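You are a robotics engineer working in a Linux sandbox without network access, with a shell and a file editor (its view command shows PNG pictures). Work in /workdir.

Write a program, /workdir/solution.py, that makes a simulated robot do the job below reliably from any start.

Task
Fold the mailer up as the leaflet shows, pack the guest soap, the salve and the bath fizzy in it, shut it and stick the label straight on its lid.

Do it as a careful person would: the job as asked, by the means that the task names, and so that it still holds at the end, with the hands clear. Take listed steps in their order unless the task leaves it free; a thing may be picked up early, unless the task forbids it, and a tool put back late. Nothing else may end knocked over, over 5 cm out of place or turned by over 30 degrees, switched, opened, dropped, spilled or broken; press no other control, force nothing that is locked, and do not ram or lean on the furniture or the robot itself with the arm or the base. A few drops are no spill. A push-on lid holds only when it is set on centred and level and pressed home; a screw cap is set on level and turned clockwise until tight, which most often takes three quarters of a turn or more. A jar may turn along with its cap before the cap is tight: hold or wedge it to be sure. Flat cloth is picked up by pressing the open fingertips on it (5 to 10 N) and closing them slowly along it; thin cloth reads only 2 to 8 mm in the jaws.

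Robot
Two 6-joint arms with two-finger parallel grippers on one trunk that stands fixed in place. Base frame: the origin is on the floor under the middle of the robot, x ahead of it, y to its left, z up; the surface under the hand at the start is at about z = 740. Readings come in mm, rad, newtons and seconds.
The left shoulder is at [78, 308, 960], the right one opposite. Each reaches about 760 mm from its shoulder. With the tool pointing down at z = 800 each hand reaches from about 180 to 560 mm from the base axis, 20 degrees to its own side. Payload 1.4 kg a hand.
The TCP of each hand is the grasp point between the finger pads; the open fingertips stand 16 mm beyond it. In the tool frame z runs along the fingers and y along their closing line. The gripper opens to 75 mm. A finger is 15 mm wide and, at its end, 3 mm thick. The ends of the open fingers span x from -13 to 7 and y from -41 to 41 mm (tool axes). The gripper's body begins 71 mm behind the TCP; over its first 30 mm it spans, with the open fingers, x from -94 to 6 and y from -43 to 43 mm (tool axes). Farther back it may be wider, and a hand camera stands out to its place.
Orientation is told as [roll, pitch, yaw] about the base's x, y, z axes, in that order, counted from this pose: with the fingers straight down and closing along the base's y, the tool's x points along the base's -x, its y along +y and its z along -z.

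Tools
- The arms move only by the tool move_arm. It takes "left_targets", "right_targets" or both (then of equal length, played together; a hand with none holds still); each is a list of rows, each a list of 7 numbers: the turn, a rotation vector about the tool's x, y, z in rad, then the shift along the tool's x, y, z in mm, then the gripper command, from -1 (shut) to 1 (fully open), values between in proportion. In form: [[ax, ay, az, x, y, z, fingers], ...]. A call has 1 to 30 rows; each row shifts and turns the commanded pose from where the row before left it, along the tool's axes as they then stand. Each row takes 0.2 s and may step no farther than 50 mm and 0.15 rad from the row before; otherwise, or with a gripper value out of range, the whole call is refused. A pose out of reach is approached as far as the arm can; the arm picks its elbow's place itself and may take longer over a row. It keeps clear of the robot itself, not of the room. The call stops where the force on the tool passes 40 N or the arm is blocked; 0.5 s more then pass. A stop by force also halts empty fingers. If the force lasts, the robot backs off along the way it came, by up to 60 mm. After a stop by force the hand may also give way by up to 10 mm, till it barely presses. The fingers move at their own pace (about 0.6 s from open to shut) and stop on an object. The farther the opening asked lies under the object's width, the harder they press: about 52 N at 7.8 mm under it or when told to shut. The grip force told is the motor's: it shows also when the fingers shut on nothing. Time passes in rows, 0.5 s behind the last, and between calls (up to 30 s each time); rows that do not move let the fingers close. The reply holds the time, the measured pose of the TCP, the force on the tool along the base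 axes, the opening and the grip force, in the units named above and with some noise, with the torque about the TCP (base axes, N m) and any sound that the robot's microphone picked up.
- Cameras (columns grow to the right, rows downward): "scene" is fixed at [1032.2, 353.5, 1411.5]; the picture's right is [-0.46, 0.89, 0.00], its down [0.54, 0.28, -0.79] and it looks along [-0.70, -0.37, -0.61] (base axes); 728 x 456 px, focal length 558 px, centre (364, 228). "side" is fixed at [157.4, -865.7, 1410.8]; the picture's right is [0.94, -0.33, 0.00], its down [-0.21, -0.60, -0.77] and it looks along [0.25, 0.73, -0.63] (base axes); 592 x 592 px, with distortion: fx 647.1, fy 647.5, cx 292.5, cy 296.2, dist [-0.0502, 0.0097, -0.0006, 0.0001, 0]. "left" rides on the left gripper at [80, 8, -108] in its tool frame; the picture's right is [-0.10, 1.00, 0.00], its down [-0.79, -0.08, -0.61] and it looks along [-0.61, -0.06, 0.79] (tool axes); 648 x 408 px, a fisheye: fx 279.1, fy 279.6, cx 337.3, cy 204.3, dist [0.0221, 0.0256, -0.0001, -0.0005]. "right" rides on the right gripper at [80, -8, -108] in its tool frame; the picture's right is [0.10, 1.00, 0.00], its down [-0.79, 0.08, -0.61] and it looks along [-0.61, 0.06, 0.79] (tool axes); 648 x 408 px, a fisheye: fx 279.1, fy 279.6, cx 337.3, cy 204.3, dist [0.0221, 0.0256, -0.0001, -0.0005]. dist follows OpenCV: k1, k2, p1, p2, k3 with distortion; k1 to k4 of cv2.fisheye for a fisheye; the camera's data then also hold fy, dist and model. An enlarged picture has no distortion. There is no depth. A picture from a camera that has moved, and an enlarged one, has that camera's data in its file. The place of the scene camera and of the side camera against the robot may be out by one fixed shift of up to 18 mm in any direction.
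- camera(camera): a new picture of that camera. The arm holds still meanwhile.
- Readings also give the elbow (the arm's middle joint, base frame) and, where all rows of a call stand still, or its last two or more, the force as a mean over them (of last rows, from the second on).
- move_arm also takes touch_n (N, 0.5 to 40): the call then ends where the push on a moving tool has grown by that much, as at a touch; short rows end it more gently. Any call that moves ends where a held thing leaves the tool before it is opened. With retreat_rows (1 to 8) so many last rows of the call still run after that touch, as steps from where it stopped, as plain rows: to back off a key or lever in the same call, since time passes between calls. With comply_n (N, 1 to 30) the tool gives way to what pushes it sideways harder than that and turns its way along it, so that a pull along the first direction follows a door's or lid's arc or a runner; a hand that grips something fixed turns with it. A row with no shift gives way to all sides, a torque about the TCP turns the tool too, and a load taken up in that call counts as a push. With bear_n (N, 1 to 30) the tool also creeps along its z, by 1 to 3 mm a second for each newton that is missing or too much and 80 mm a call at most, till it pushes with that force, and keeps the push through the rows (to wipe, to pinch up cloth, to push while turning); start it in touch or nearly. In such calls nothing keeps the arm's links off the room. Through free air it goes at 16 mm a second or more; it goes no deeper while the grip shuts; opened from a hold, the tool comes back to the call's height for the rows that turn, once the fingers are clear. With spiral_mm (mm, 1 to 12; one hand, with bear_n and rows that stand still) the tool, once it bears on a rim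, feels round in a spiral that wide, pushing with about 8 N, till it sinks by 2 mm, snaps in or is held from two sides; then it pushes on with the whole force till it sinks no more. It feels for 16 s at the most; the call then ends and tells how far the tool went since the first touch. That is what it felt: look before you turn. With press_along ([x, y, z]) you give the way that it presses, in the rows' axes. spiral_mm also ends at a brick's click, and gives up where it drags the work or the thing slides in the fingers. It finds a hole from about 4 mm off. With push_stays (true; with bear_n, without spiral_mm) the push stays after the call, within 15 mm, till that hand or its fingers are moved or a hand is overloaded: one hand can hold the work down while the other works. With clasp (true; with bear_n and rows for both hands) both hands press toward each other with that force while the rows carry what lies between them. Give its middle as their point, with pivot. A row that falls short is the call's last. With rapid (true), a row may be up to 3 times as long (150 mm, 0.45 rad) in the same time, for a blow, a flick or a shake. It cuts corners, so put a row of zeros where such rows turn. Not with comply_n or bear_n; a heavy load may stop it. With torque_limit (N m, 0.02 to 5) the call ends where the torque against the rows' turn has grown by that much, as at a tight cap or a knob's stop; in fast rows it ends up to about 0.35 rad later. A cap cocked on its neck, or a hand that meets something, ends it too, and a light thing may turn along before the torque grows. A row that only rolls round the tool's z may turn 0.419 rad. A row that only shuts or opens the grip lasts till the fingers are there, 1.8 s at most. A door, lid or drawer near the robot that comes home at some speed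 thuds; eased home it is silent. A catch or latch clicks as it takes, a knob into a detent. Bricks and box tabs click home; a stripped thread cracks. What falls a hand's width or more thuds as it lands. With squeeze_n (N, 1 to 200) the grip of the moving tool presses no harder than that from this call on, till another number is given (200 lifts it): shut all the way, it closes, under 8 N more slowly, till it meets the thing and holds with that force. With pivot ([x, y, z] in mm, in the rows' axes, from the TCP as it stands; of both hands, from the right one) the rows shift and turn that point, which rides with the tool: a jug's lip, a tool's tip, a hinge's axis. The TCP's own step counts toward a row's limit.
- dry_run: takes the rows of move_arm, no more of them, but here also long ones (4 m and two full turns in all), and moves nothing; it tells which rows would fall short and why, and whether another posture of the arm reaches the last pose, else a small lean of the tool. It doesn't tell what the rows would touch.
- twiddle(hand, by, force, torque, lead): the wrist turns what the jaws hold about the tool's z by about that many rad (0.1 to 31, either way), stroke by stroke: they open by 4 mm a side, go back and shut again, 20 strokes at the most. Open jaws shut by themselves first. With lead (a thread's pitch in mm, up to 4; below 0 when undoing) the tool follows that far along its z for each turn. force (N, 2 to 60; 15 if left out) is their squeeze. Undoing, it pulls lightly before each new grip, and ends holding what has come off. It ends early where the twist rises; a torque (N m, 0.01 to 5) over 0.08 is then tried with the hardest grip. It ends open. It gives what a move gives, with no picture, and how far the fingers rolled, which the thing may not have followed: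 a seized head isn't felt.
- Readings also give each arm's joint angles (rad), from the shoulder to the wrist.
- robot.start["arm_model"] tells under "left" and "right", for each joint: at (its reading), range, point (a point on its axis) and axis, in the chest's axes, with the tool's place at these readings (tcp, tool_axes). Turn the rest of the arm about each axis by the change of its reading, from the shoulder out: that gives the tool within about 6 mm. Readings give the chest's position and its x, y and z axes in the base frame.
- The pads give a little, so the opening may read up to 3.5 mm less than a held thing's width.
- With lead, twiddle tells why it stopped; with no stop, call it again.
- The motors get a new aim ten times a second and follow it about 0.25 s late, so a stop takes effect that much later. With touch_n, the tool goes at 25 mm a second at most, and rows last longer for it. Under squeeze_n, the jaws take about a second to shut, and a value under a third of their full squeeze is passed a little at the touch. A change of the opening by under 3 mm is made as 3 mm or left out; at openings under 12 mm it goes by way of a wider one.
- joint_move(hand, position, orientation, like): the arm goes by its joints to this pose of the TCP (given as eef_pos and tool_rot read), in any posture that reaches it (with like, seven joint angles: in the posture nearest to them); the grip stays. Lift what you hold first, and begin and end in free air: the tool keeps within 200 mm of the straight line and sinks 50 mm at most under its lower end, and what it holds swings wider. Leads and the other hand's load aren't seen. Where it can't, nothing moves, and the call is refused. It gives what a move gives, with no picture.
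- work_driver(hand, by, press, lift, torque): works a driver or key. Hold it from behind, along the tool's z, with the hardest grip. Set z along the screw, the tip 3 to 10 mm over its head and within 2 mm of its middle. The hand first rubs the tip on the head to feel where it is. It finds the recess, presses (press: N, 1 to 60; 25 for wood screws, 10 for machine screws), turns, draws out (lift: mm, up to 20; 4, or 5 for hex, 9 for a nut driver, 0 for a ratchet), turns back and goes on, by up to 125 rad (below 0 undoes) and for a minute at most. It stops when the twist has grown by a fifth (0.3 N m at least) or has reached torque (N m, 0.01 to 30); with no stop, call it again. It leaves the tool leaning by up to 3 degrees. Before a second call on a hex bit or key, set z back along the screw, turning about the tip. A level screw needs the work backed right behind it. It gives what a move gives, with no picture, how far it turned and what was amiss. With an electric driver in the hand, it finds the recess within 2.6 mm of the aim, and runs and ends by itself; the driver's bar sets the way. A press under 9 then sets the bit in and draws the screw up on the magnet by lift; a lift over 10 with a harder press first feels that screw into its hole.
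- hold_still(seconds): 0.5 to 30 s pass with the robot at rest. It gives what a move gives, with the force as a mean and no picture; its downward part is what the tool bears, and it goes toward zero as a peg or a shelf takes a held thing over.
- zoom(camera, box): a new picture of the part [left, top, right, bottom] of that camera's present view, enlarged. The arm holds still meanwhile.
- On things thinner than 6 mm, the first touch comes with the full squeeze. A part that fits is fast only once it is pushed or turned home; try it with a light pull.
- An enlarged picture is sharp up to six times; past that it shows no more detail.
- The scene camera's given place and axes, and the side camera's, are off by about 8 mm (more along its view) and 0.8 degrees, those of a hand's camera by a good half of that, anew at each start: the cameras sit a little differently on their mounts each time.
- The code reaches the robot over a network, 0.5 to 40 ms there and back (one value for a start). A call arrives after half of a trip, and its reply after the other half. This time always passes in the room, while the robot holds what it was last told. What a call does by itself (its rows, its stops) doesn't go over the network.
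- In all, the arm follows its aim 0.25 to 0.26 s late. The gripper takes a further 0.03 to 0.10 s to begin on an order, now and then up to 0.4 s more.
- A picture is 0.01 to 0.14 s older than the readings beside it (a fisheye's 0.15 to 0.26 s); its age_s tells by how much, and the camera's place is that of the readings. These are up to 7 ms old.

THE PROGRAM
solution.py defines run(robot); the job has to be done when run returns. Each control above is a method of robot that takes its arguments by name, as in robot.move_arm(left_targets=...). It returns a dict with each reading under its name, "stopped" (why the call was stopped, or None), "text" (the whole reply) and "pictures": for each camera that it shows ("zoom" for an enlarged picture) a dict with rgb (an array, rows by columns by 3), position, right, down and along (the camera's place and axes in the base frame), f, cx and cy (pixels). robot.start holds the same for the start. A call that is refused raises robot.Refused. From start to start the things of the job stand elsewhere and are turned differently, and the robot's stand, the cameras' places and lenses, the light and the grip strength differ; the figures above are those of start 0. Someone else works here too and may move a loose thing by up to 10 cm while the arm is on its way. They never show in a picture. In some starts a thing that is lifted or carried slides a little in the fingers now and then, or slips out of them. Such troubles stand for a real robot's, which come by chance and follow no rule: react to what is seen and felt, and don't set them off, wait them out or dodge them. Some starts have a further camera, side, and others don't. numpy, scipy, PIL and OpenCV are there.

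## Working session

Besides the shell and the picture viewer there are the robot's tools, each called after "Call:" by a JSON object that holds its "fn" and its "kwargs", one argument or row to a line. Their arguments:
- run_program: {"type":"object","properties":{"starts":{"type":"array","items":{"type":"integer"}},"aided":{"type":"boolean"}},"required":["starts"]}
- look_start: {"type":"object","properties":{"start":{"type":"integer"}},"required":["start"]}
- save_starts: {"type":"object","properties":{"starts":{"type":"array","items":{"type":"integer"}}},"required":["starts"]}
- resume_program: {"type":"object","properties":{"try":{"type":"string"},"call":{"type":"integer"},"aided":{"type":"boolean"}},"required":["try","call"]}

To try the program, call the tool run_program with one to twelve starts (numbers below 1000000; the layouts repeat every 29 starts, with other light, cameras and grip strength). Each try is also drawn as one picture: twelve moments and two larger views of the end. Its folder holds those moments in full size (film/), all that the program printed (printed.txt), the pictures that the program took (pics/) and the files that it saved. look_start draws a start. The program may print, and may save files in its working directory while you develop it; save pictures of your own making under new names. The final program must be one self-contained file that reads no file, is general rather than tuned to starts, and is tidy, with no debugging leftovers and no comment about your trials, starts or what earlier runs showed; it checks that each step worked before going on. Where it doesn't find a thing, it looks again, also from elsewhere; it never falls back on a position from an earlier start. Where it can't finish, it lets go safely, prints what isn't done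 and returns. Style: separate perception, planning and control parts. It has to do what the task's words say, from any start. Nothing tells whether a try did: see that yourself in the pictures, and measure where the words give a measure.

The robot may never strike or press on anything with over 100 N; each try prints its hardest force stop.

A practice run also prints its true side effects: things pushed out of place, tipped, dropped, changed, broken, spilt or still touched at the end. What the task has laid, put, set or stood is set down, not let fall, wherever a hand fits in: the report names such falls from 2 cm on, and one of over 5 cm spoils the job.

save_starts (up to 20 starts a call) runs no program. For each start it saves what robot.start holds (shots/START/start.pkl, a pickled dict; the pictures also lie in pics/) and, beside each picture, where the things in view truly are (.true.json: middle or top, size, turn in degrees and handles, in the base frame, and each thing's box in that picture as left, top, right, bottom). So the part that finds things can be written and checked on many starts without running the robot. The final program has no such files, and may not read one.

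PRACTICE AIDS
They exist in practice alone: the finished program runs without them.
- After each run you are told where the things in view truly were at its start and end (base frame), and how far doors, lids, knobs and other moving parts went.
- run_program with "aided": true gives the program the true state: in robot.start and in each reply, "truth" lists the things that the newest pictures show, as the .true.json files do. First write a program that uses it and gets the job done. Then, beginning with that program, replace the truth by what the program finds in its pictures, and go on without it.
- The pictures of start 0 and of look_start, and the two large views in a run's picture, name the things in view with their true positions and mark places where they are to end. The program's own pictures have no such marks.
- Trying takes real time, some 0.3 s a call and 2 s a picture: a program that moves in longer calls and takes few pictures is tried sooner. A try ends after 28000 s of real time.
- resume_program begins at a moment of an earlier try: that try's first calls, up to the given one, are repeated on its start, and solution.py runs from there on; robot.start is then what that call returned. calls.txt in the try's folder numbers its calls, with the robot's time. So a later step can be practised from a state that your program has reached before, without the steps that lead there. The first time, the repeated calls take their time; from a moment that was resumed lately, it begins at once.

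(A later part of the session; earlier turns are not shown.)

Call:
{"fn": "resume_program", "kwargs": {
  "try": "022_start3",
  "call": 82,
  "aided": true
}}

```text
start 3: the program ran to its end; ended at 207 s after 51 calls; force stops 0; side effects: none; picture: runs/027_start3/film.png
truly, at the start (base frame, mm): mailer middle [417.0, -44.0, 741.0], turned -102.0 degrees; guest soap middle [525.0, 282.0, 757.0], turned 115.0 degrees; mailer inside top [420.0, -45.0, 743.0], turned -102.0 degrees; salve middle [602.0, 278.0, 756.0], turned 107.0 degrees; bath fizzy middle [620.0, 357.0, 756.0], turned -68.0 degrees; label middle [502.0, -438.0, 815.0], turned -72.0 degrees; body wash bottle middle [249.0, 667.0, 1155.0], turned 3.0 degrees; body wash bottle middle [368.0, 668.0, 1155.0], turned -3.0 degrees; body lotion bottle middle [249.0, 666.0, 842.0], turned 0.0 degrees; body wash bottle middle [309.0, 713.0, 1155.0], turned -1.0 degrees; body lotion bottle middle [132.0, 661.0, 842.0], turned 1.0 degrees; body lotion bottle middle [367.0, 664.0, 842.0], turned 1.0 degrees; body lotion bottle middle [310.0, 706.0, 842.0], turned 7.0 degrees; body wash bottle middle [426.0, 713.0, 1155.0], turned 7.0 degrees; body wash bottle middle [485.0, 672.0, 1155.0], turned 0.0 degrees; body lotion bottle middle [74.0, 706.0, 842.0], turned 5.0 degrees
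truly, at the end (base frame, mm): mailer middle [346.0, -21.0, 742.0], turned -88.0 degrees; guest soap middle [525.0, 282.0, 757.0], turned 115.0 degrees; mailer inside top [350.0, -21.0, 743.0], turned -88.0 degrees; salve middle [602.0, 278.0, 756.0], turned 107.0 degrees; bath fizzy middle [620.0, 357.0, 756.0], turned -68.0 degrees; label middle [502.0, -438.0, 815.0], turned -72.0 degrees; mailer left inner wall middle [340.0, 171.0, 742.0], turned to -0.0 degrees (shut 90.0, open 0.0); mailer right inner wall middle [352.0, -213.0, 742.0], turned to -0.0 degrees (shut 90.0, open 0.0); mailer left wall top middle [341.0, 139.0, 742.0], turned to -0.0 degrees (shut 90.0, open 0.0); mailer right wall top middle [351.0, -181.0, 742.0], turned to 0.0 degrees (shut 90.0, open 0.0); mailer right front ear middle [266.0, -143.0, 742.0], turned to 0.0 degrees (shut 90.0, open 0.0); mailer left outer wall middle [342.0, 106.0, 742.0], turned to 0.0 degrees (shut 90.0, open 0.0); mailer right outer wall middle [350.0, -148.0, 742.0], turned to -0.0 degrees (shut 90.0, open 0.0); mailer left front ear middle [258.0, 96.0, 742.0], turned to 0.0 degrees (shut 90.0, open 0.0); mailer left back ear middle [426.0, 102.0, 742.0], turned to 0.0 degrees (shut 90.0, open 0.0); mailer right back ear middle [434.0, -138.0, 742.0], turned to 0.0 degrees (shut 90.0, open 0.0)
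truly, parts that move: mailer left outer wall turns from 90 (shut) to 0 (open) degrees: 0 at the start, 0 to 0.1 on the way, 0 at the end; mailer right outer wall turns from 90 (shut) to 0 (open) degrees: 0 at the start, 0 to 0.1 on the way, -0 at the end; mailer left front ear turns from 90 (shut) to 0 (open) degrees: 0 at the start, 0 to 0 on the way, 0 at the end; mailer left wall top turns from 90 (shut) to 0 (open) degrees: -0 at the start, -0 to -0 on the way, -0 at the end; mailer right front ear turns from 90 (shut) to 0 (open) degrees: 0 at the start, 0 to 0 on the way, 0 at the end; mailer right wall top turns from 90 (shut) to 0 (open) degrees: -0 at the start, -0 to -0 on the way, 0 at the end; mailer front wall turns from 90 (shut) to 0 (open) degrees: 0 at the start, 0 to 0 on the way, -0 at the end; mailer left inner wall turns from 90 (shut) to 0 (open) degrees: -0 at the start, -0 to -0 on the way, -0 at the end
```

```bash
cd /workdir && ./last.sh 2 500
```

```text
runs/027_start3 09:46
observe [335. -22. 742. -90.   0.]
CHECKPOINT flat call 88
lift t108 #92 L[-16.4 -23.9   2.8] F[-6. -4. 28.] g0.0 R[127.2 171.5  32. ] F[-2. 10. -1.] g39.8 |  | box [335. -22. 741. -90.   0.]
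observe [336. -22. 741. -89.   0.]
heave t124 #97 L[-16.8 -24.2   2.9] F[-5. -4. 26.] g0.0 R[103.1  48.4 118. ] F[-1. -0.  2.] g0.0 |  | box [336. -22. 741. -89.   0.]
observe [336. -22. 741. -89.   0.]
CHECKPOINT work call 105
   [107] left hand out of reach, approached as far as the arm can: row 7 (row 7: the arm would meet the robot's body; short by 15.0 mm and 0.0 rad)
observe [336. -22. 741. -89.   0.]
heave t162 #112 L[-50.2 -85.3  43.4] F[ 0. -0.  2.] g0.0 R[102.8  48.  117.8] F[ 0.  2. -3.] g0.0 |  | box [336. -22. 741. -89.   0.]
back t173 #118 L[-332.5  -45.3  264.2] F[-1.  4.  3.] g0.0 R[286.7 -49.6 217.8] F[ 1.  2. -1.] g0.0 |  | box [336. -22. 741. -89.   0.]
CHECKPOINT back call 119
observe [336. -22. 741. -89.   0.]
lift t188 #123 L[-62.8  22.6  50.4] F[-0. -1.  2.] g0.0 R[  60.2 -105.6   36.4] F[ 4. -1.  1.] g40.3 |  | box [346. -21. 742. -88.   0.]
front t199 #126 L[-62.8  22.7  50.4] F[-0. -1.  1.] g0.0 R[60.2 -2.4 33. ] F[ 2. -4.  1.] g40.3 |  | box [346. -21. 742. -88.   0.]
   [129] left hand out of reach, approached as far as the arm can: row 4 (row 4: the arm would meet the other arm; short by 18.0 mm and 0.0 rad)
front t206 #131 L[-327.   -38.7  186.3] F[-0. -4. -3.] g0.0 R[287.  -49.5 217.6] F[-0. -3. -1.] g0.0 |  | box [346. -21. 742. -88.   0.]
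CHECKPOINT walls call 133
```

```bash
cd /workdir && cat > exp/e18.py <<'E'
Job.observe=true_observe
def run(robot):
    job=begin(robot); rig=job.rig
    job.do('left',pin_down((10, -20), 0, (25, -8)),80); checkpoint(job,'pin')
    st=lift_edge((135, 173), (1, 0), -90, 48, 40)
    job.do('right',st[:2])
    for i,w in enumerate(st[2:]):
        job.go('right',[w]); close(job,f'l{i}','right',(132,173,8),22); status(job,f'l{i}',['right'])
    say(list(tangles(job)))
E
python3 build.py exp/e18.py runs/027_start3/ck_flat.pkl
```

```text
resume at call 88
```

Call:
{"fn": "resume_program", "kwargs": {
  "try": "027_start3",
  "call": 88,
  "aided": true
}}

```text
start 3: the program ran to its end; ended at 113 s after 21 calls; force stops 0; side effects: wj mailer is still touched; picture: runs/028_start3/film.png
truly, at the start (base frame, mm): mailer middle [417.0, -44.0, 741.0], turned -102.0 degrees; guest soap middle [525.0, 282.0, 757.0], turned 115.0 degrees; mailer inside top [420.0, -45.0, 743.0], turned -102.0 degrees; salve middle [602.0, 278.0, 756.0], turned 107.0 degrees; bath fizzy middle [620.0, 357.0, 756.0], turned -68.0 degrees; label middle [502.0, -438.0, 815.0], turned -72.0 degrees; body wash bottle middle [249.0, 667.0, 1155.0], turned 3.0 degrees; body wash bottle middle [368.0, 668.0, 1155.0], turned -3.0 degrees; body lotion bottle middle [249.0, 666.0, 842.0], turned 0.0 degrees; body wash bottle middle [309.0, 713.0, 1155.0], turned -1.0 degrees; body lotion bottle middle [132.0, 661.0, 842.0], turned 1.0 degrees; body lotion bottle middle [367.0, 664.0, 842.0], turned 1.0 degrees; body lotion bottle middle [310.0, 706.0, 842.0], turned 7.0 degrees; body wash bottle middle [426.0, 713.0, 1155.0], turned 7.0 degrees; body wash bottle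 middle [485.0, 672.0, 1155.0], turned 0.0 degrees; body lotion bottle middle [74.0, 706.0, 842.0], turned 5.0 degrees
truly, at the end (base frame, mm): mailer middle [335.0, -22.0, 741.0], turned -90.0 degrees; guest soap middle [525.0, 282.0, 757.0], turned 115.0 degrees; mailer inside top [339.0, -22.0, 743.0], turned -90.0 degrees; salve middle [602.0, 278.0, 756.0], turned 107.0 degrees; bath fizzy middle [620.0, 357.0, 756.0], turned -68.0 degrees; label middle [502.0, -438.0, 815.0], turned -72.0 degrees; mailer right lid wing middle [506.0, -130.0, 742.0], turned to -0.1 degrees (shut 90.0, open 0.0); mailer front wall middle [250.0, -22.0, 742.0], turned to 0.0 degrees (shut 90.0, open 0.0); mailer right back ear middle [420.0, -142.0, 742.0], turned to 0.0 degrees (shut 90.0, open 0.0); mailer left outer wall middle [335.0, 106.0, 742.0], turned to 0.1 degrees (shut 90.0, open 0.0); mailer left front ear middle [251.0, 98.0, 742.0], turned to 0.0 degrees (shut 90.0, open 0.0); mailer back wall middle [421.0, -22.0, 741.0], turned to -0.0 degrees (shut 90.0, open 0.0); mailer left wall top middle [335.0, 138.0, 742.0], turned to -0.0 degrees (shut 90.0, open 0.0); mailer lid middle [505.0, -22.0, 742.0], turned to 0.1 degrees (shut 90.0, open 0.0); mailer left back ear middle [419.0, 98.0, 742.0], turned to 0.0 degrees (shut 90.0, open 0.0); mailer right outer wall middle [335.0, -149.0, 742.0], turned to 0.1 degrees (shut 90.0, open 0.0)
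truly, parts that move: mailer left outer wall turns from 90 (shut) to 0 (open) degrees: 0 at the start, 0 to 0.1 on the way, 0.1 at the end; mailer right outer wall turns from 90 (shut) to 0 (open) degrees: 0 at the start, 0 to 0.1 on the way, 0.1 at the end; mailer left front ear turns from 90 (shut) to 0 (open) degrees: 0 at the start, 0 to 0 on the way, 0 at the end; mailer left wall top turns from 90 (shut) to 0 (open) degrees: -0 at the start, -0 to -0 on the way, -0 at the end; mailer right front ear turns from 90 (shut) to 0 (open) degrees: 0 at the start, 0 to 0 on the way, 0 at the end; mailer right wall top turns from 90 (shut) to 0 (open) degrees: -0 at the start, -0 to -0 on the way, -0 at the end; mailer front wall turns from 90 (shut) to 0 (open) degrees: 0 at the start, 0 to 0 on the way, 0 at the end; mailer left inner wall turns from 90 (shut) to 0 (open) degrees: -0 at the start, -0 to -0 on the way, -0 at the end
```

```bash
cd /workdir && ./last.sh 4 280
```

```text
runs/028_start3 09:47
CHECKPOINT pin call 91
l0 R[122.  173.8   4.5] F[0. 0. 2.] g39.8 |  | box [335. -22. 741. -90.   0.]
l1 R[114.9 172.8   3.4] F[ 4. -9.  2.] g40.0 |  | box [335. -22. 741. -90.   0.]
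l2 R[112.7 172.4   3.9] F[  7. -12.   1.] g40.3 | rf=1 | box [335. -22. 741. -90.   0.]
l3 R[112.6 172.9   7.1] F[ 5.  2. -3.] g40.3 | rf=4 | box [335. -22. 741. -90.   0.]
l4 R[112.1 172.7  14.2] F[ 5.  1. -3.] g40.3 | rf=9 back=1 | box [335. -22. 741. -90.   0.]
l5 R[ 99.5 169.9  22.1] F[-0.  2. -3.] g39.8 |  | box [335. -22. 741. -90.   0.]
l6 R[ 94.5 171.9  30.9] F[ 2. -4. -0.] g39.8 |  | box [335. -22. 741. -90.   0.]
l7 R[126.  171.7  32. ] F[-2. 10. -1.] g39.8 |  | box [335. -22. 741. -90.   0.]
['right flap', 'front', 'right back ear', 'left outer', 'left front ear', 'back', 'left top', 'lid', 'left back ear', 'right outer']
```

View /workdir/tmp/m.png

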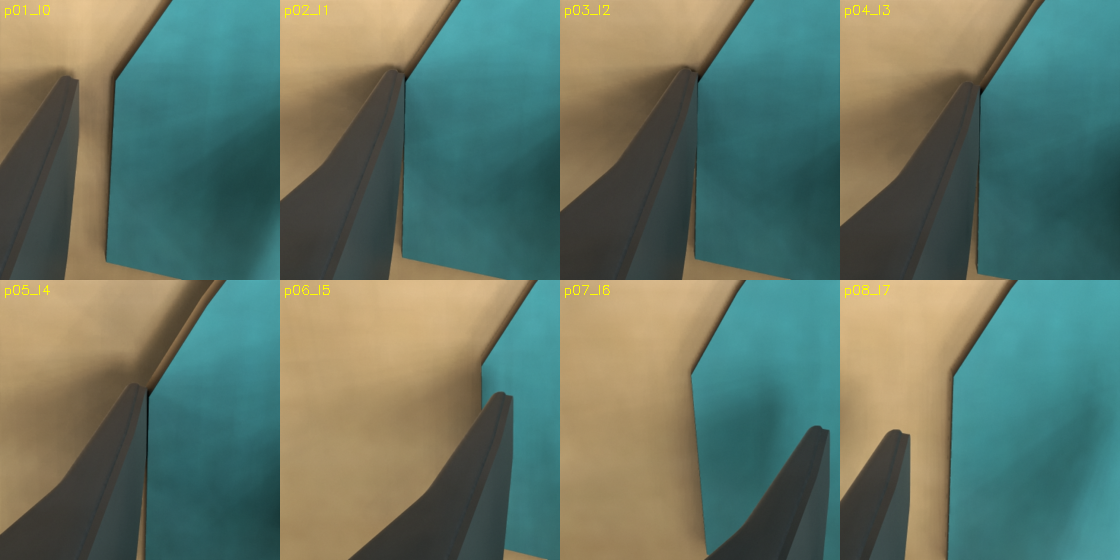

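```bash
cd /workdir && grep -l "push 12 40 20" runs/*/log.txt; cat runs/023_start3/log.txt | cut -c1-150; cat exp/e12.py; cat runs/021_start3/log.txt | cut -c1-170 | head -30
```

```text
runs/023_start3/log.txt
down [-120.2   -0.4] [-0.  4.] 0.5
push [-112.3    0.3] [-5.  1.] 0.7
3 [-112.2    1. ] [-4. -2.] 1.2
4 [-112.2    1.4] [-2. -4.] 1.5
5 [-112.2    1.5] [-2. -4.] 1.6
6 [-112.3    2.5] [-2. -4.] 2.3
7 [-112.2    3.9] [-2. -3.] 1.3
9 [-109.4    6.6] [-0. -1.] 1.3
push 12 40 20 [-108.9    0.5] [-9.  1.] 1.3
3 [-108.5    1. ] [-5. -4.] 1.5
6 [-108.6    4. ] [-4. -4.] 4.3
10 [-108.2    8.1] [-4. -7.] 8.2
push 3 74 14 [-109.3    0.4] [-8.  2.] 1.1
3 [-109.2    1.1] [-6. -2.] 1.5
6 [-109.4    3.1] [-1. -3.] 3.0
10 [-103.6    7.3] [-0. -2.] 1.1
push 25 30 12 [-109.6    0.5] [-7.  4.] 0.4
3 [-109.5    1.6] [-3. -3.] 0.8
6 [-109.6    4.3] [-2. -4.] 3.4
10 [-104.9   10.7] [-0. -4.] 1.0
push 20 0 14 [-111.4    0.4] [-4.  1.] 0.5
3 [-111.2    1.4] [-2. -4.] 1.3
6 [-107.2    5.6] [-0. -3.] 1.2
10 [-104.5   10.2] [-1. -3.] 1.2
push 35 0 10 [-111.4    0.6] [-4. -1.] 0.9
3 [-111.5    2.4] [-2. -4.] 0.9
6 [-108.8    6.9] [-2. -4.] 0.7
10 [-108.4   11.4] [ 1. -4.] 0.7
import time
def run(robot):
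    job=begin(robot); rig=job.rig
    G=0; l=35
    F=lambda x,z:(fing(grip((x,0,z),-90,(l,0)),G,(1,0,0)),G)
    T=lambda:[tangles(job).get('right '+n) for n in('outer','top','inner')]
    A=lambda a,r:F(98+r*cosd(a)+1.5*sind(a),1.5+r*sind(a)-1.5*cosd(a))
    tsee(job,'right top')
    for top,t in ((120,0),(120,4),(120,10),(120,20),(120,60),(120,120),(136,0),(136,10)):
        mv(job,160,R=[A(25,65)]+[A(a,45) for a in np.linspace(50,top,5)]); t0=time.time(); a=T()[0]
        for k in range(0,t,30): rig.wait(min(30,t))
        t1=time.time()-t0; f=(rig.force('right')@job.box[:3,:3]).round(1)
        mv(job,160,R=[A(a,45) for a in np.linspace(top,50,6)]+[A(25,65)]); say(top,t,a,'->',T()[0],f,round(t1,1))
    status(job,'end')
120 0 117.8 -> 57.1 [ 3.7 -4.2  2.5] 0.0
120 4 118.2 -> 66.7 [ 3.4 -4.2  2. ] 6.5
120 10 119.2 -> 69.6 [ 2.8 -4.2  2.3] 14.8
120 20 118.6 -> 69.6 [ 2.3 -4.3  2.1] 27.8
120 60 118.2 -> 69.7 [ 2.2 -4.2  1.3] 79.1
120 120 118.8 -> 69.7 [ 2.3 -1.9  2. ] 157.2
136 0 134.4 -> 72.7 [ 3.9 -3.8  2.2] 0.0
136 10 134.9 -> 79.8 [ 2.5 -4.4  3. ] 13.8
end L[-68.    1.1   2.8] F[-5. -2. 12.] g0.0 R[156.9   1.1  28. ] F[-1.  0.  3.] g0.0 | rt=13 ro=80 ri=1 | box [ 417.  -47.  741. -102.    0.]
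```

```bash
cd /workdir && cat > exp/e19.py <<'E'
Job.observe=true_observe
def run(robot):
    job=begin(robot); rig=job.rig
    job.go('left',[job.last['left'].but(force=24*DOWN)])
    def rep(tag,name,out):
        p=inverse(job.box)@rig.tip('right'); q=apply(p,(0,np.sign(p[:3,1]@out)*20,0)); T=tangles(job)
        say(tag,f"t{rig.readings['clock']:.1f}",q,(rig.force('right')@job.box[:3,:3]).round(),[T.get(n) for n in name],apply(inverse(job.box),rig.tip('left')[:3,3]))
    out=RIGHTWARD; N=['right flap','lid','back']
    for thrust,lean,press in((7,12,0),(11,12,0),(11,25,8),(11,2,0)):
        touch=Waypoint((135,178,0),-90,(lean,-15),FORK,finger=out); b=touch.but(5*out)
        job.do('right',[b.but((5,0,25)),b.but((0,0,7)),b.but((0,0,1),force=press*DOWN),touch.but((0,0,1),force=-2*out+press*DOWN),touch.but((0,0,1.5),force=-thrust*out+press*DOWN)])
        close(job,'push','right',(132,173,8),22); rep(f'push {thrust} {lean} {press}',N,out)
        def up(a):
            al=cosd(a)*out-sind(a)*DOWN; return touch.but(48*(al-out)+(0,0,1.5),force=-thrust*al)
        job.go('right',[up(12)]); rep(' up',N,out)
        for t in(1,3): rig.wait(t); rep(' wait',N,out)
        for a in(20,27,34):
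            job.go('right',[up(a)]); rep(f' up{a}',N,out)
            if tangles(job).get(N[0],9)<3: break
        else:
            rig.wait(3); rep(' wait',N,out); job.withdraw('right',(25,0,0)); rep(' free',N,out)
            if tangles(job).get(N[0],9)>3: break
E
python3 build.py exp/e19.py runs/028_start3/ck_pin.pkl
```

```text
resume at call 91
```

Call:
{"fn": "resume_program", "kwargs": {
  "try": "028_start3",
  "call": 91,
  "aided": true
}}

```text
start 3: the program ran to its end; ended at 150 s after 33 calls; force stops 0; side effects: wj mailer is still touched; picture: runs/029_start3/film.png
truly, at the start (base frame, mm): mailer middle [417.0, -44.0, 741.0], turned -102.0 degrees; guest soap middle [525.0, 282.0, 757.0], turned 115.0 degrees; mailer inside top [420.0, -45.0, 743.0], turned -102.0 degrees; salve middle [602.0, 278.0, 756.0], turned 107.0 degrees; bath fizzy middle [620.0, 357.0, 756.0], turned -68.0 degrees; label middle [502.0, -438.0, 815.0], turned -72.0 degrees; body wash bottle middle [249.0, 667.0, 1155.0], turned 3.0 degrees; body wash bottle middle [368.0, 668.0, 1155.0], turned -3.0 degrees; body lotion bottle middle [249.0, 666.0, 842.0], turned 0.0 degrees; body wash bottle middle [309.0, 713.0, 1155.0], turned -1.0 degrees; body lotion bottle middle [132.0, 661.0, 842.0], turned 1.0 degrees; body lotion bottle middle [367.0, 664.0, 842.0], turned 1.0 degrees; body lotion bottle middle [310.0, 706.0, 842.0], turned 7.0 degrees; body wash bottle middle [426.0, 713.0, 1155.0], turned 7.0 degrees; body wash bottle middle [485.0, 672.0, 1155.0], turned 0.0 degrees; body lotion bottle middle [74.0, 706.0, 842.0], turned 5.0 degrees
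truly, at the end (base frame, mm): mailer middle [336.0, -21.0, 741.0], turned -88.0 degrees; guest soap middle [525.0, 282.0, 757.0], turned 115.0 degrees; mailer inside top [340.0, -20.0, 743.0], turned -88.0 degrees; salve middle [602.0, 278.0, 756.0], turned 107.0 degrees; bath fizzy middle [620.0, 357.0, 756.0], turned -68.0 degrees; label middle [502.0, -438.0, 815.0], turned -72.0 degrees; mailer right lid wing middle [510.0, -123.0, 742.0], turned to -0.0 degrees (shut 90.0, open 0.0); mailer front wall middle [251.0, -23.0, 742.0], turned to 0.0 degrees (shut 90.0, open 0.0); mailer right back ear middle [424.0, -138.0, 742.0], turned to 0.0 degrees (shut 90.0, open 0.0); mailer lid middle [506.0, -15.0, 742.0], turned to 0.0 degrees (shut 90.0, open 0.0); mailer left outer wall middle [332.0, 107.0, 742.0], turned to 0.1 degrees (shut 90.0, open 0.0); mailer left front ear middle [248.0, 97.0, 742.0], turned to 0.0 degrees (shut 90.0, open 0.0); mailer back wall middle [422.0, -18.0, 741.0], turned to -0.0 degrees (shut 90.0, open 0.0); mailer tuck flap middle [586.0, -13.0, 742.0], turned to 0.0 degrees (shut 90.0, open 0.0); mailer left wall top middle [331.0, 139.0, 742.0], turned to -0.0 degrees (shut 90.0, open 0.0); mailer left back ear middle [417.0, 102.0, 742.0], turned to 0.0 degrees (shut 90.0, open 0.0)
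truly, parts that move: mailer right inner wall turns from 90 (shut) to 0 (open) degrees: -0 at the start, -0 to -0 on the way, -0 at the end; mailer right wall top turns from 90 (shut) to 0 (open) degrees: -0 at the start, -0 to -0 on the way, -0 at the end; mailer left inner wall turns from 90 (shut) to 0 (open) degrees: -0 at the start, -0 to -0 on the way, -0 at the end; mailer right outer wall turns from 90 (shut) to 0 (open) degrees: 0.1 at the start, 0 to 0.1 on the way, 0 at the end; mailer right front ear turns from 90 (shut) to 0 (open) degrees: 0 at the start, 0 to 0 on the way, 0 at the end; mailer left wall top turns from 90 (shut) to 0 (open) degrees: -0 at the start, -0 to -0 on the way, -0 at the end; mailer right back ear turns from 90 (shut) to 0 (open) degrees: 0 at the start, 0 to 0 on the way, 0 at the end; mailer left outer wall turns from 90 (shut) to 0 (open) degrees: 0.1 at the start, 0.1 to 0.1 on the way, 0.1 at the end
```

```bash
cd /workdir && ./last.sh 4 280
```

```text
runs/029_start3 09:50
push 7 12 0 t107.0 [132.3 177.6   1.9] [ 6. -0.  3.] [-0.0, -0.0, -0.0] [-18.4 -24.8  -0.5]
 up t107.8 [132.1 177.5   7.4] [ 5.  5. -3.] [5.1, 0.0, 0.1] [-18.4 -24.9  -0.5]
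 wait t109.3 [132.  177.6   7.4] [ 4.  8. -2.] [5.1, 0.0, 0.1] [-18.4 -24.9  -0.5]
 wait t112.8 [132.  177.6   7.4] [ 5.  6. -3.] [5.1, 0.0, 0.1] [-18.4 -24.8  -0.5]
 up20 t113.5 [131.5 177.8  12.2] [ 4.  5. -3.] [8.6, 0.0, 1.0] [-18.4 -24.8  -0.5]
 up27 t114.2 [131.2 177.4  15.9] [ 5.  4. -4.] [10.6, 0.5, 1.9] [-18.4 -24.8  -0.5]
 up34 t115.2 [130.1 176.8  21.3] [ 6.  4. -1.] [14.6, 1.1, 2.9] [-18.4 -24.8  -0.5]
 wait t118.7 [130.1 176.8  21.1] [ 5.  0. -2.] [14.6, 1.1, 2.9] [-18.4 -24.8  -0.5]
 free t119.6 [153.  176.4  25. ] [-3.  6. -2.] [-0.3, 0.3, 0.0] [-18.3 -24.8  -0.5]
push 11 12 0 t122.6 [125.5 178.9   2.6] [ 8. -7.  2.] [0.1, -0.0, 0.0] [-18.5 -24.7  -0.3]
 up t123.4 [125.4 179.    7.4] [ 5.  3. -3.] [4.5, -0.0, 0.0] [-18.5 -24.5  -0.2]
 wait t124.9 [125.3 179.    7.3] [ 6.  4. -4.] [4.5, -0.0, 0.0] [-18.5 -24.5  -0.2]
 wait t128.4 [125.3 179.1   7.3] [ 5.  2. -3.] [4.5, -0.0, 0.0] [-18.5 -24.5  -0.2]
 up20 t129.3 [108.5 173.6  15.5] [ 2. -6. -1.] [0.1, 0.0, -0.0] [-18.8 -24.5  -0.6]
push 11 25 8 t132.6 [131.  173.5   1.3] [11. -2. 13.] [0.1, 0.0, -0.0] [-18.9 -24.6  -0.4]
 up t133.6 [112.6 171.4  11.8] [-1.  4. -3.] [-0.0, -0.0, 0.0] [-18.7 -24.7  -0.3]
 wait t135.1 [112.3 171.3  11.9] [-0.  5. -2.] [-0.0, -0.0, 0.0] [-18.7 -24.7  -0.3]
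 wait t138.6 [112.3 171.3  11.9] [ 0.  5. -2.] [-0.0, -0.0, 0.0] [-18.7 -24.6  -0.3]
 up20 t139.3 [110.5 171.8  17.7] [-0.  6. -2.] [-0.0, -0.0, 0.0] [-18.7 -24.6  -0.3]
push 11 2 0 t143.0 [123.7 177.9   2.3] [7. 0. 0.] [0.0, 0.0, -0.0] [-18.8 -24.6  -0.3]
 up t143.8 [123.6 177.9   8.5] [ 8. -5. -1.] [7.0, 0.0, 0.1] [-18.8 -24.6  -0.3]
 wait t145.3 [123.5 177.9   9.2] [ 6. -2. -0.] [7.8, 0.0, 0.2] [-18.8 -24.6  -0.3]
 wait t148.8 [123.5 178.    9.3] [ 6. -2. -1.] [7.8, 0.0, 0.2] [-18.7 -24.6  -0.3]
 up20 t149.6 [108.1 174.   12.3] [ 0.  0. -3.] [-0.0, 0.0, -0.0] [-18.7 -24.5  -0.3]
```

```bash
cd /workdir && cat > exp/e20.py <<'E'
Job.observe=true_observe
def run(robot):
    job=begin(robot); rig=job.rig
    job.withdraw('left',(0,0,6),(0,0,60)); job.do('left',pin_down((30,165),-8,(32,-15),50),80)
    def rep(tag,name,out):
        p=inverse(job.box)@rig.tip('right'); q=apply(p,(0,np.sign(p[:3,1]@out)*20,0)); T=tangles(job)
        return f"{tag} {q[[0,2]]} {(rig.force('right')@job.box[:3,:3]).round()[[0,2]]} {T.get(name[0])}"
    out=RIGHTWARD; N=['right flap','lid','back']; first=True
    for thrust,lean,ly,press in((7,0,0,5),(7,6,0,5),(7,12,0,5),(7,6,-15,5),(7,-6,0,5),(7,18,0,5),(12,6,0,5),(4,6,0,5)):
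        touch=Waypoint((135,180,3*sind(max(lean,0))+6*sind(-ly)),-90,(lean,ly),FORK,finger=out); b=touch.but(4*out)
        job.do('right',[b.but((5,0,20)),b.but((0,0,5)),b.but(force=press*DOWN)])
        if first: checkpoint(job,'lidpin')
        close(job,f'a{lean}','right',(137,180,3),12); s=rep(f'{thrust} {lean} {ly}: down',N,out)
        if first: close(job,'side','left',(137,180,3),12); close(job,f'a{lean}','right',(137,180,3),12); first=False
        job.go('right',[touch.but(force=-(thrust+press*.7)*out+press*DOWN),touch.but(force=-thrust*out)]); s+=rep(' push',N,out)
        def up(a):
            al=cosd(a)*out-sind(a)*DOWN; return touch.but(48*(al-out),force=-thrust*al)
        for a in(9,17):
            job.go('right',[up(a)]); s+=rep(f' up{a}',N,out)
        job.withdraw('right',(15,0,0)); say(s,tangles(job).get(N[0]))
E
python3 build.py exp/e20.py runs/028_start3/ck_pin.pkl
```

```text
resume at call 91
```

Call:
{"fn": "resume_program", "kwargs": {
  "try": "028_start3",
  "call": 91,
  "aided": true
}}

```text
start 3: the program ran to its end; ended at 162 s after 62 calls; force stops 0; side effects: wj mailer lid is still touched; picture: runs/030_start3/film.png
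truly, at the start (base frame, mm): mailer middle [417.0, -44.0, 741.0], turned -102.0 degrees; guest soap middle [525.0, 282.0, 757.0], turned 115.0 degrees; mailer inside top [420.0, -45.0, 743.0], turned -102.0 degrees; salve middle [602.0, 278.0, 756.0], turned 107.0 degrees; bath fizzy middle [620.0, 357.0, 756.0], turned -68.0 degrees; label middle [502.0, -438.0, 815.0], turned -72.0 degrees; body wash bottle middle [249.0, 667.0, 1155.0], turned 3.0 degrees; body wash bottle middle [368.0, 668.0, 1155.0], turned -3.0 degrees; body lotion bottle middle [249.0, 666.0, 842.0], turned 0.0 degrees; body wash bottle middle [309.0, 713.0, 1155.0], turned -1.0 degrees; body lotion bottle middle [132.0, 661.0, 842.0], turned 1.0 degrees; body lotion bottle middle [367.0, 664.0, 842.0], turned 1.0 degrees; body lotion bottle middle [310.0, 706.0, 842.0], turned 7.0 degrees; body wash bottle middle [426.0, 713.0, 1155.0], turned 7.0 degrees; body wash bottle middle [485.0, 672.0, 1155.0], turned 0.0 degrees; body lotion bottle middle [74.0, 706.0, 842.0], turned 5.0 degrees
truly, at the end (base frame, mm): mailer middle [335.0, -22.0, 742.0], turned -90.0 degrees; guest soap middle [525.0, 282.0, 757.0], turned 115.0 degrees; mailer inside top [339.0, -22.0, 743.0], turned -90.0 degrees; salve middle [602.0, 278.0, 756.0], turned 107.0 degrees; bath fizzy middle [620.0, 357.0, 756.0], turned -68.0 degrees; label middle [502.0, -438.0, 815.0], turned -72.0 degrees; mailer right lid wing middle [505.0, -132.0, 741.0], turned to 0.0 degrees (shut 90.0, open 0.0); mailer lid middle [504.0, -23.0, 741.0], turned to 0.0 degrees (shut 90.0, open 0.0); mailer left lid wing middle [506.0, 85.0, 742.0], turned to 0.2 degrees (shut 90.0, open 0.0); mailer back wall middle [421.0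, -23.0, 741.0], turned to -0.0 degrees (shut 90.0, open 0.0); mailer right back ear middle [419.0, -143.0, 742.0], turned to 0.0 degrees (shut 90.0, open 0.0); mailer left back ear middle [420.0, 97.0, 742.0], turned to 0.1 degrees (shut 90.0, open 0.0); mailer tuck flap middle [585.0, -24.0, 742.0], turned to 0.1 degrees (shut 90.0, open 0.0); mailer right outer wall middle [334.0, -150.0, 742.0], turned to 0.1 degrees (shut 90.0, open 0.0); mailer right wall top middle [334.0, -182.0, 742.0], turned to -0.0 degrees (shut 90.0, open 0.0); mailer left outer wall middle [336.0, 105.0, 742.0], turned to 0.1 degrees (shut 90.0, open 0.0)
truly, parts that move: mailer right inner wall turns from 90 (shut) to 0 (open) degrees: -0 at the start, -0 to -0 on the way, -0 at the end; mailer right wall top turns from 90 (shut) to 0 (open) degrees: -0 at the start, -0 to -0 on the way, -0 at the end; mailer left inner wall turns from 90 (shut) to 0 (open) degrees: -0 at the start, -0 to -0 on the way, -0 at the end; mailer right outer wall turns from 90 (shut) to 0 (open) degrees: 0.1 at the start, 0.1 to 0.1 on the way, 0.1 at the end; mailer right front ear turns from 90 (shut) to 0 (open) degrees: 0 at the start, 0 to 0 on the way, 0 at the end; mailer left wall top turns from 90 (shut) to 0 (open) degrees: -0 at the start, -0 to -0 on the way, -0 at the end; mailer right back ear turns from 90 (shut) to 0 (open) degrees: 0 at the start, 0 to 0 on the way, 0 at the end; mailer left outer wall turns from 90 (shut) to 0 (open) degrees: 0.1 at the start, 0.1 to 0.1 on the way, 0.1 at the end
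```

```bash
cd /workdir && ./last.sh 4 280
```

```text
runs/030_start3 09:52
CHECKPOINT lidpin call 97
7 0 0: down [139.7  -0.3] [3. 7.] 0.0 push [123.3   0.7] [3. 4.] -0.0 up9 [117.7   3.8] [-4. -3.] 0.0 up17 [116.7   9. ] [ 2. -0.] 0.0 0.0
7 6 0: down [142.   -2.3] [2. 4.] 0.0 push [132.4  -0.3] [8. 0.] 1.6 up9 [132.3   3.2] [ 5. -3.] 4.3 up17 [131.7   8.4] [ 2. -3.] 10.7 0.0
7 12 0: down [141.8  -1.9] [-1.  5.] 0.0 push [132.5  -0.7] [ 5. -2.] 0.2 up9 [132.4   3.8] [ 5. -2.] 4.4 up17 [131.8   9.1] [ 6. -3.] 10.9 0.0
7 6 -15: down [140.9   0.3] [0. 8.] 0.0 push [132.4   1.5] [7. 1.] 0.0 up9 [121.1   6.7] [-1. -2.] 0.0 up17 [116.7  13.3] [-1. -2.] 0.0 0.0
7 -6 0: down [140.2   4.2] [ 0. 12.] 0.0 push [136.3   5.6] [ 7. 15.] 0.0 up9 [138.4   0.2] [ 5. 26.] 0.0 up17 [137.6   3.1] [ 6. 25.] 0.0 0.0
7 18 0: down [142.1  -1.5] [-1.  6.] 0.0 push [132.7  -0.3] [6. 1.] 0.0 up9 [132.5   2.5] [ 6. -3.] 2.9 up17 [132.1   9. ] [ 5. -3.] 10.8 0.0
12 6 0: down [140.5  -2.4] [3. 4.] 0.0 push [130.7  -0.9] [12. -2.] 0.1 up9 [130.4   6.4] [12.  1.] 9.5 up17 [130.    8.3] [ 8. -2.] 10.5 0.0
4 6 0: down [141.   -2.6] [3. 5.] 0.0 push [133.5  -0.8] [-0. -2.] 0.1 up9 [133.6   2.8] [ 3. -3.] 4.2 up17 [129.1   9.4] [ 0. -4.] 0.0 0.0
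```

View /workdir/tmp/m.png

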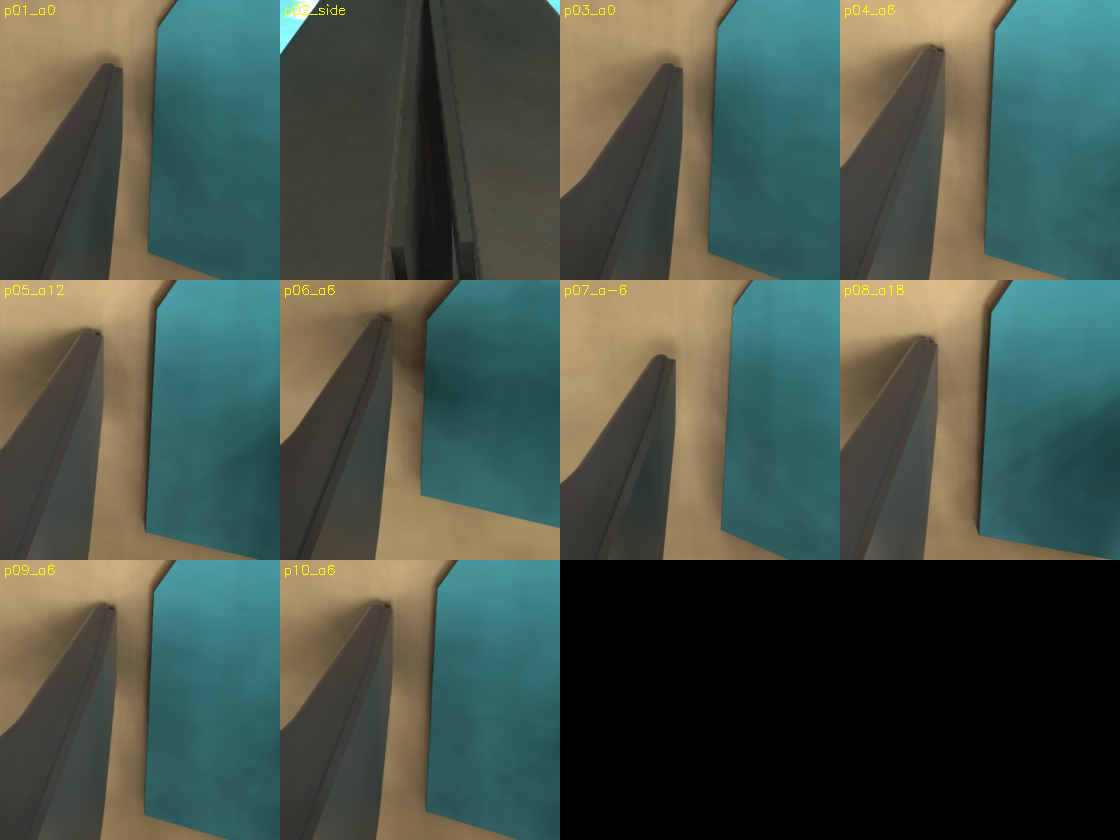

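```bash
cd /workdir && cat > exp/e21.py <<'E'
Job.observe=true_observe
def run(robot):
    job=begin(robot); rig=job.rig
    def rep(tag,name,out):
        p=inverse(job.box)@rig.tip('right'); q=apply(p,(0,np.sign(p[:3,1]@out)*20,0)); T=tangles(job)
        return f"{tag} {q[[0,2]]} {(rig.force('right')@job.box[:3,:3]).round()[0]} {T.get(name[0])}"
    out=RIGHTWARD; N=['right flap','lid','back']; close(job,'a','right',(137,180,3),12)
    for thrust,lean,ly,press,A in((12,6,0,5,(22,)),(12,12,0,5,(22,)),(12,20,0,5,(22,)),(12,28,0,5,(22,)),(12,10,-12,5,(22,)),(12,10,6,5,(22,)),(12,10,0,0,(22,)),(12,10,0,12,(22,)),(12,10,0,5,(28,)),(12,10,0,5,(34,)),(12,10,0,5,(40,46,52))):
        touch=Waypoint((135,180,3*sind(max(lean,0))+3*sind(abs(ly))),-90,(lean,ly),FORK,finger=out); b=touch.but(3*out)
        job.do('right',[b.but((5,0,15)),b.but((0,0,5)),b.but(force=press*DOWN),touch.but(force=-thrust*out+press*DOWN)]); s=rep(f'{thrust} {lean} {ly} {press}: push',N,out)
        def up(a):
            al=cosd(a)*out-sind(a)*DOWN; return touch.but(48*(al-out),force=-thrust*al)
        for a in A:
            job.go('right',[up(x) for x in np.linspace(0,a,4)] if a==A[0] else [up(a)]); s+=rep(f' up{a}',N,out)
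        rig.wait(2); job.go('right',[job.last['right'].but(force=np.zeros(3)),b.but((8,0,15))]); say(s,'->',tangles(job).get(N[0]))
E
python3 build.py exp/e21.py runs/030_start3/ck_lidpin.pkl
```

```text
resume at call 97
```

Call:
{"fn": "resume_program", "kwargs": {
  "try": "030_start3",
  "call": 97,
  "aided": true
}}

```text
start 3: the program crashed; ended at 155 s after 27 calls; force stops 0; side effects: wj mailer lid is still touched; picture: runs/031_start3/film.png
truly, at the start (base frame, mm): mailer middle [417.0, -44.0, 741.0], turned -102.0 degrees; guest soap middle [525.0, 282.0, 757.0], turned 115.0 degrees; mailer inside top [420.0, -45.0, 743.0], turned -102.0 degrees; salve middle [602.0, 278.0, 756.0], turned 107.0 degrees; bath fizzy middle [620.0, 357.0, 756.0], turned -68.0 degrees; label middle [502.0, -438.0, 815.0], turned -72.0 degrees; body wash bottle middle [249.0, 667.0, 1155.0], turned 3.0 degrees; body wash bottle middle [368.0, 668.0, 1155.0], turned -3.0 degrees; body lotion bottle middle [249.0, 666.0, 842.0], turned 0.0 degrees; body wash bottle middle [309.0, 713.0, 1155.0], turned -1.0 degrees; body lotion bottle middle [132.0, 661.0, 842.0], turned 1.0 degrees; body lotion bottle middle [367.0, 664.0, 842.0], turned 1.0 degrees; body lotion bottle middle [310.0, 706.0, 842.0], turned 7.0 degrees; body wash bottle middle [426.0, 713.0, 1155.0], turned 7.0 degrees; body wash bottle middle [485.0, 672.0, 1155.0], turned 0.0 degrees; body lotion bottle middle [74.0, 706.0, 842.0], turned 5.0 degrees
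truly, at the end (base frame, mm): mailer middle [335.0, -22.0, 742.0], turned -90.0 degrees; guest soap middle [525.0, 282.0, 757.0], turned 115.0 degrees; mailer inside top [339.0, -22.0, 743.0], turned -90.0 degrees; salve middle [602.0, 278.0, 756.0], turned 107.0 degrees; bath fizzy middle [620.0, 357.0, 756.0], turned -68.0 degrees; label middle [502.0, -438.0, 815.0], turned -72.0 degrees; mailer right lid wing middle [505.0, -130.0, 748.0], turned to 18.6 degrees (shut 90.0, open 0.0); mailer lid middle [504.0, -23.0, 741.0], turned to 0.0 degrees (shut 90.0, open 0.0); mailer left lid wing middle [506.0, 85.0, 742.0], turned to 0.2 degrees (shut 90.0, open 0.0); mailer back wall middle [421.0, -23.0, 741.0], turned to -0.0 degrees (shut 90.0, open 0.0); mailer right back ear middle [419.0, -143.0, 742.0], turned to 0.0 degrees (shut 90.0, open 0.0); mailer left back ear middle [420.0, 97.0, 742.0], turned to 0.1 degrees (shut 90.0, open 0.0); mailer tuck flap middle [585.0, -24.0, 742.0], turned to 0.0 degrees (shut 90.0, open 0.0); mailer right outer wall middle [334.0, -150.0, 742.0], turned to 0.1 degrees (shut 90.0, open 0.0); mailer right wall top middle [334.0, -182.0, 742.0], turned to -0.0 degrees (shut 90.0, open 0.0); mailer left outer wall middle [336.0, 105.0, 742.0], turned to 0.1 degrees (shut 90.0, open 0.0)
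truly, parts that move: mailer right inner wall turns from 90 (shut) to 0 (open) degrees: -0 at the start, -0 to -0 on the way, -0 at the end; mailer right wall top turns from 90 (shut) to 0 (open) degrees: -0 at the start, -0 to -0 on the way, -0 at the end; mailer left inner wall turns from 90 (shut) to 0 (open) degrees: -0 at the start, -0 to -0 on the way, -0 at the end; mailer right outer wall turns from 90 (shut) to 0 (open) degrees: 0.1 at the start, 0.1 to 0.1 on the way, 0.1 at the end; mailer right front ear turns from 90 (shut) to 0 (open) degrees: 0 at the start, 0 to 0 on the way, 0 at the end; mailer left wall top turns from 90 (shut) to 0 (open) degrees: -0 at the start, -0 to -0 on the way, -0 at the end; mailer right back ear turns from 90 (shut) to 0 (open) degrees: 0 at the start, 0 to 0 on the way, 0 at the end; mailer left outer wall turns from 90 (shut) to 0 (open) degrees: 0.1 at the start, 0.1 to 0.1 on the way, 0.1 at the end
Traceback (most recent call last):
  File "solution.py", line 1153, in run
    job.do('right',[b.but((5,0,15)),b.but((0,0,5)),b.but(force=press*DOWN),touch.but(force=-thrust*out+press*DOWN)]); s=rep(f'{thrust} {lean} {ly} {press}: push',N,out)
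    ~~~~~~^^^^^^^^^^^^^^^^^^^^^^^^^^^^^^^^^^^^^^^^^^^^^^^^^^^^^^^^^^^^^^^^^^^^^^^^^^^^^^^^^^^^^^^^^^^^^^^^^^^^^^^^^^
  File "solution.py", line 887, in do
    self.travel({hand: self.path(hand, stroke[:1])[0][0]}, stroke[0].opening)
    ~~~~~~~~~~~^^^^^^^^^^^^^^^^^^^^^^^^^^^^^^^^^^^^^^^^^^^^^^^^^^^^^^^^^^^^^^
  File "solution.py", line 875, in travel
    return rig.move(paths, 200)
           ~~~~~~~~^^^^^^^^^^^^
  File "solution.py", line 824, in move
    stopped = self.play({hand: rows[first:first + self.ROWS_PER_CALL]
  File "solution.py", line 1084, in play
    r=_play(self,aims,**o)
  File "solution.py", line 841, in play
    stopped = self.note(self.robot.move_arm(**targets, **options))
                        ~~~~~~~~~~~~~~~~~~~^^^^^^^^^^^^^^^^^^^^^^
  File "solution.py", line 1022, in g
    r=f(**kw); s.n+=1
Refused: row 3 steps farther than a row can; nothing moved
```

```bash
cd /workdir && ./last.sh 4 280
```

```text
runs/031_start3 09:54
12 6 0 5: push [130.7  -1.8] 10.0 -0.0 up22 [129.2  12.2] 11.0 15.5 -> 1.9
12 12 0 5: push [130.6  -1.1] 8.0 1.8 up22 [128.7  13.6] 10.0 19.3 -> 5.6
12 20 0 5: push [130.   -0.8] 10.0 5.3 up22 [127.9  13.6] 5.0 21.2 -> 7.4
12 28 0 5: push [124.6   0.1] 6.0 17.5 up22 [116.3  14.2] 2.0 37.8 -> 17.9
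12 10 -12 5: push [127.4   0.6] 11.0 17.2 up22 [121.2  15.9] 7.0 37.1 -> 18.6
           ~~~~~~~~~~~~^^
Refused: row 3 steps farther than a row can; nothing moved
```

```bash
cd /workdir
python3 - <<'E'
s=open('src/45_folds.py').read()
a=s.index('    touch = Waypoint((*edge, 0)'); b=s.index('def holding_flap')
s=s[:a]+'''    touch = Waypoint((*edge, 0.5), heading, 11 * outward[:2], FORK, finger=outward)
    beside = touch.but(4 * outward)
    stroke = [beside.but((0, 0, 60)), beside.but((0, 0, 5)), beside.but(force=5 * DOWN),
              touch.but(force=5 * DOWN - THRUST * outward)]
    for angle in np.linspace(0, degrees, 5):
        along = cosd(angle) * outward - sind(angle) * DOWN
        stroke.append(touch.but(length * (along - outward), force=-THRUST * along))
    slack = stroke[-1].but(force=np.zeros(3))
    return stroke + 7 * stroke[-1:] + [slack, beside.but(8 * outward - 0.7 * slack.pose[2, 3] * DOWN)]


'''+s[b:]
s=s.replace('18 * DOWN','20 * DOWN')
open('src/45_folds.py','w').write(s)
s=open('src/40_plan.py').read().replace('THRUST = 7.0 ','THRUST = 12.0'); open('src/40_plan.py','w').write(s)
s=open('src/50_control.py').read()
a=s.index('    def move(self'); b=s.index('    def play(self')
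s=s[:a]+'''    def move(self, paths, speed=150.0, **options):
        """Play a list of (true pose, opening) for one hand or both; returns why it stopped."""
        aims = subdivide({hand: [(self.aim(hand), self.opening[hand])] + path for hand, path in paths.items()},
                         speed * self.ROW_SECONDS, 0.13)
        aims = subdivide({hand: [(self.command[hand], self.opening[hand])]
                          + [(within_reach(hand, self.models[hand].read_pose(tip)), opening)
                             for tip, opening in rows] for hand, rows in aims.items()}, 46, 0.145)
        for first in range(0, len(next(iter(aims.values()))), self.ROWS_PER_CALL):
            stopped = self.play({hand: rows[first:first + self.ROWS_PER_CALL]
                                 for hand, rows in aims.items()}, **options)
            if stopped:
                return stopped
        return None

    def jump(self, hand, tip):
        """Go by the joints to a pose in free air, after which the commanded pose is known for sure."""
        read = self.models[hand].read_pose(tip)
        axes = read[:3, :3] @ np.diag([-1.0, 1.0, -1.0])
        turns = np.arctan2(axes[2, 1], axes[2, 2]), -np.arcsin(axes[2, 0]), np.arctan2(axes[1, 0], axes[0, 0])
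        self.note(self.robot.joint_move(hand=hand, position=apply(read, -TIP_FROM_TCP).tolist(),
                                        orientation=[float(turn) for turn in turns]))
        self.command[hand] = read

'''+s[b:]
s=s.replace('''        return stopped


def nearest_on''','''            if f"{hand} hand out of reach" in self.readings["text"]:
                self.command[hand], stopped = self.read(hand), stopped or "out of reach"
        return stopped


def subdivide(paths, *longest):
    """Rows that lead along paths of (pose, opening) in step, none longer than these mm and rad."""
    rows = {hand: [] for hand in paths}
    for index in range(1, max(map(len, paths.values()))):
        legs = {hand: (path + index * path[-1:])[index - 1:index + 1] for hand, path in paths.items()}
        spans = np.array([separation(start[0], end[0]) for start, end in legs.values()])
        count = max(1, int(np.ceil((spans / longest).max())))
        for hand, ((start, was), (end, opening)) in legs.items():
            rows[hand] += [(blend(start, end, share), was + share * (opening - was))
                           for share in np.arange(1, count + 1) / count]
    return rows


def nearest_on''').replace('ROW_SECONDS, ROW_TURN, ROWS_PER_CALL = 0.2, 0.13, 30','ROW_SECONDS, ROWS_PER_CALL = 0.2, 30')
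open('src/50_control.py','w').write(s)
s=open('src/60_job.py').read()
s=s.replace('''        with self.pinned("left", (10, -20), 0, (25, -8)):
            self.do("right", lift_edge((135, 173), (1, 0), -90, 48, 40))
            self.mark("lift", "right flap")
''','''        with self.pinned("left", (-45, 172), -8, (30, -20)):
            self.do("right", lift_edge((135, 176), (1, 0), -90, 48, 40))
            self.mark("lift", "right flap")
        with self.pinned("left", (10, -20), 0, (25, -8)):
''').replace('(-45, 172)','(45, 172)').replace('''(0, -55, 60))
''','''(0, -55, 60))
            self.rest("right")
''')
open('src/60_job.py','w').write(s)
E
cat > exp/e17.py <<'E'
Job.observe=true_observe; PEEK.update(('heave','front','ear'))
def run(robot):
    job=begin(robot); rig=job.rig
    for k in range(2):
        say(rig.read('right')[:3,3]-rig.command['right'][:3,3], rig.readings['clock']); rig.jump('right',rest_pose('right')); say(rig.read('right')[:3,3]-rig.command['right'][:3,3], rig.readings['clock'])
        job.travel({'right':pose((30,0,-40))@rest_pose('right')}); job.rest('right')
    job.bend_back_wall(on_table(370,-25,-90)); job.observe('back'); job.mark('work','back'); checkpoint(job,'work')
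    if job.angles['back']<30: return
    job.fold_back_wall(); job.mark('back','back'); checkpoint(job,'back'); job.observe()
    job.fold_front_wall(); job.rest(); job.mark('front','front'); checkpoint(job,'walls')
E
python3 build.py exp/e17.py runs/027_start3/ck_flat.pkl; python3 tmp/d2.py | head -14
```

```text
resume at call 88
flat t39 [335.5, -24.0, -89.6]  | 
lift t53 [335.6, -23.9, -89.6] rf=17 | 
heave t73 [335.7, -24.0, -89.6] back=85 lid=3 rf=25 | Rfin1/right flap 1.5
work t83 [368.6, -24.6, -89.6] back=44 lid=-3 rf=27 | 
heave t103 [369.2, -24.1, -89.3] back=132 lid=4 lbe=-5 rbe=-5 | 
back t113 [369.1, -23.9, -89.3] back=75 lbe=-3 rbe=-3 rf=29 | 
lift t128 [371.6, -25.0, -88.4] front=17 back=76 lbe=-3 rbe=-3 rf=29 | 
front t138 [371.8, -25.2, -88.3] front=128 back=76 lfe=-3 lbe=-3 rbe=-3 rf=29 | 
front t147 [371.7, -25.1, -88.3] front=75 back=76 lbe=-3 rbe=-3 rf=29 | 
ear t165 [371.9, -24.9, -88.3] front=75 back=73 lbe=134 rbe=-3 rf=29 | 
ear t180 [372.1, -24.8, -88.3] front=78 back=76 lfe=139 lbe=80 rbe=-3 rf=29 | 
lift t192 [370.4, -27.6, -87.4] front=75 back=76 lfe=82 lbe=80 lo=11 rbe=-3 rf=29 | 
raised t203 [368.5, -26.6, -86.3] front=74 back=75 lfe=90 lbe=90 lo=90 lt=9 li=11 rbe=-3 rf=29 | 
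left t206 [368.5, -26.7, -86.4] front=74 back=76 lfe=83 lbe=80 lo=53 lt=5 li=13 rbe=-3 rf=29 | 
```

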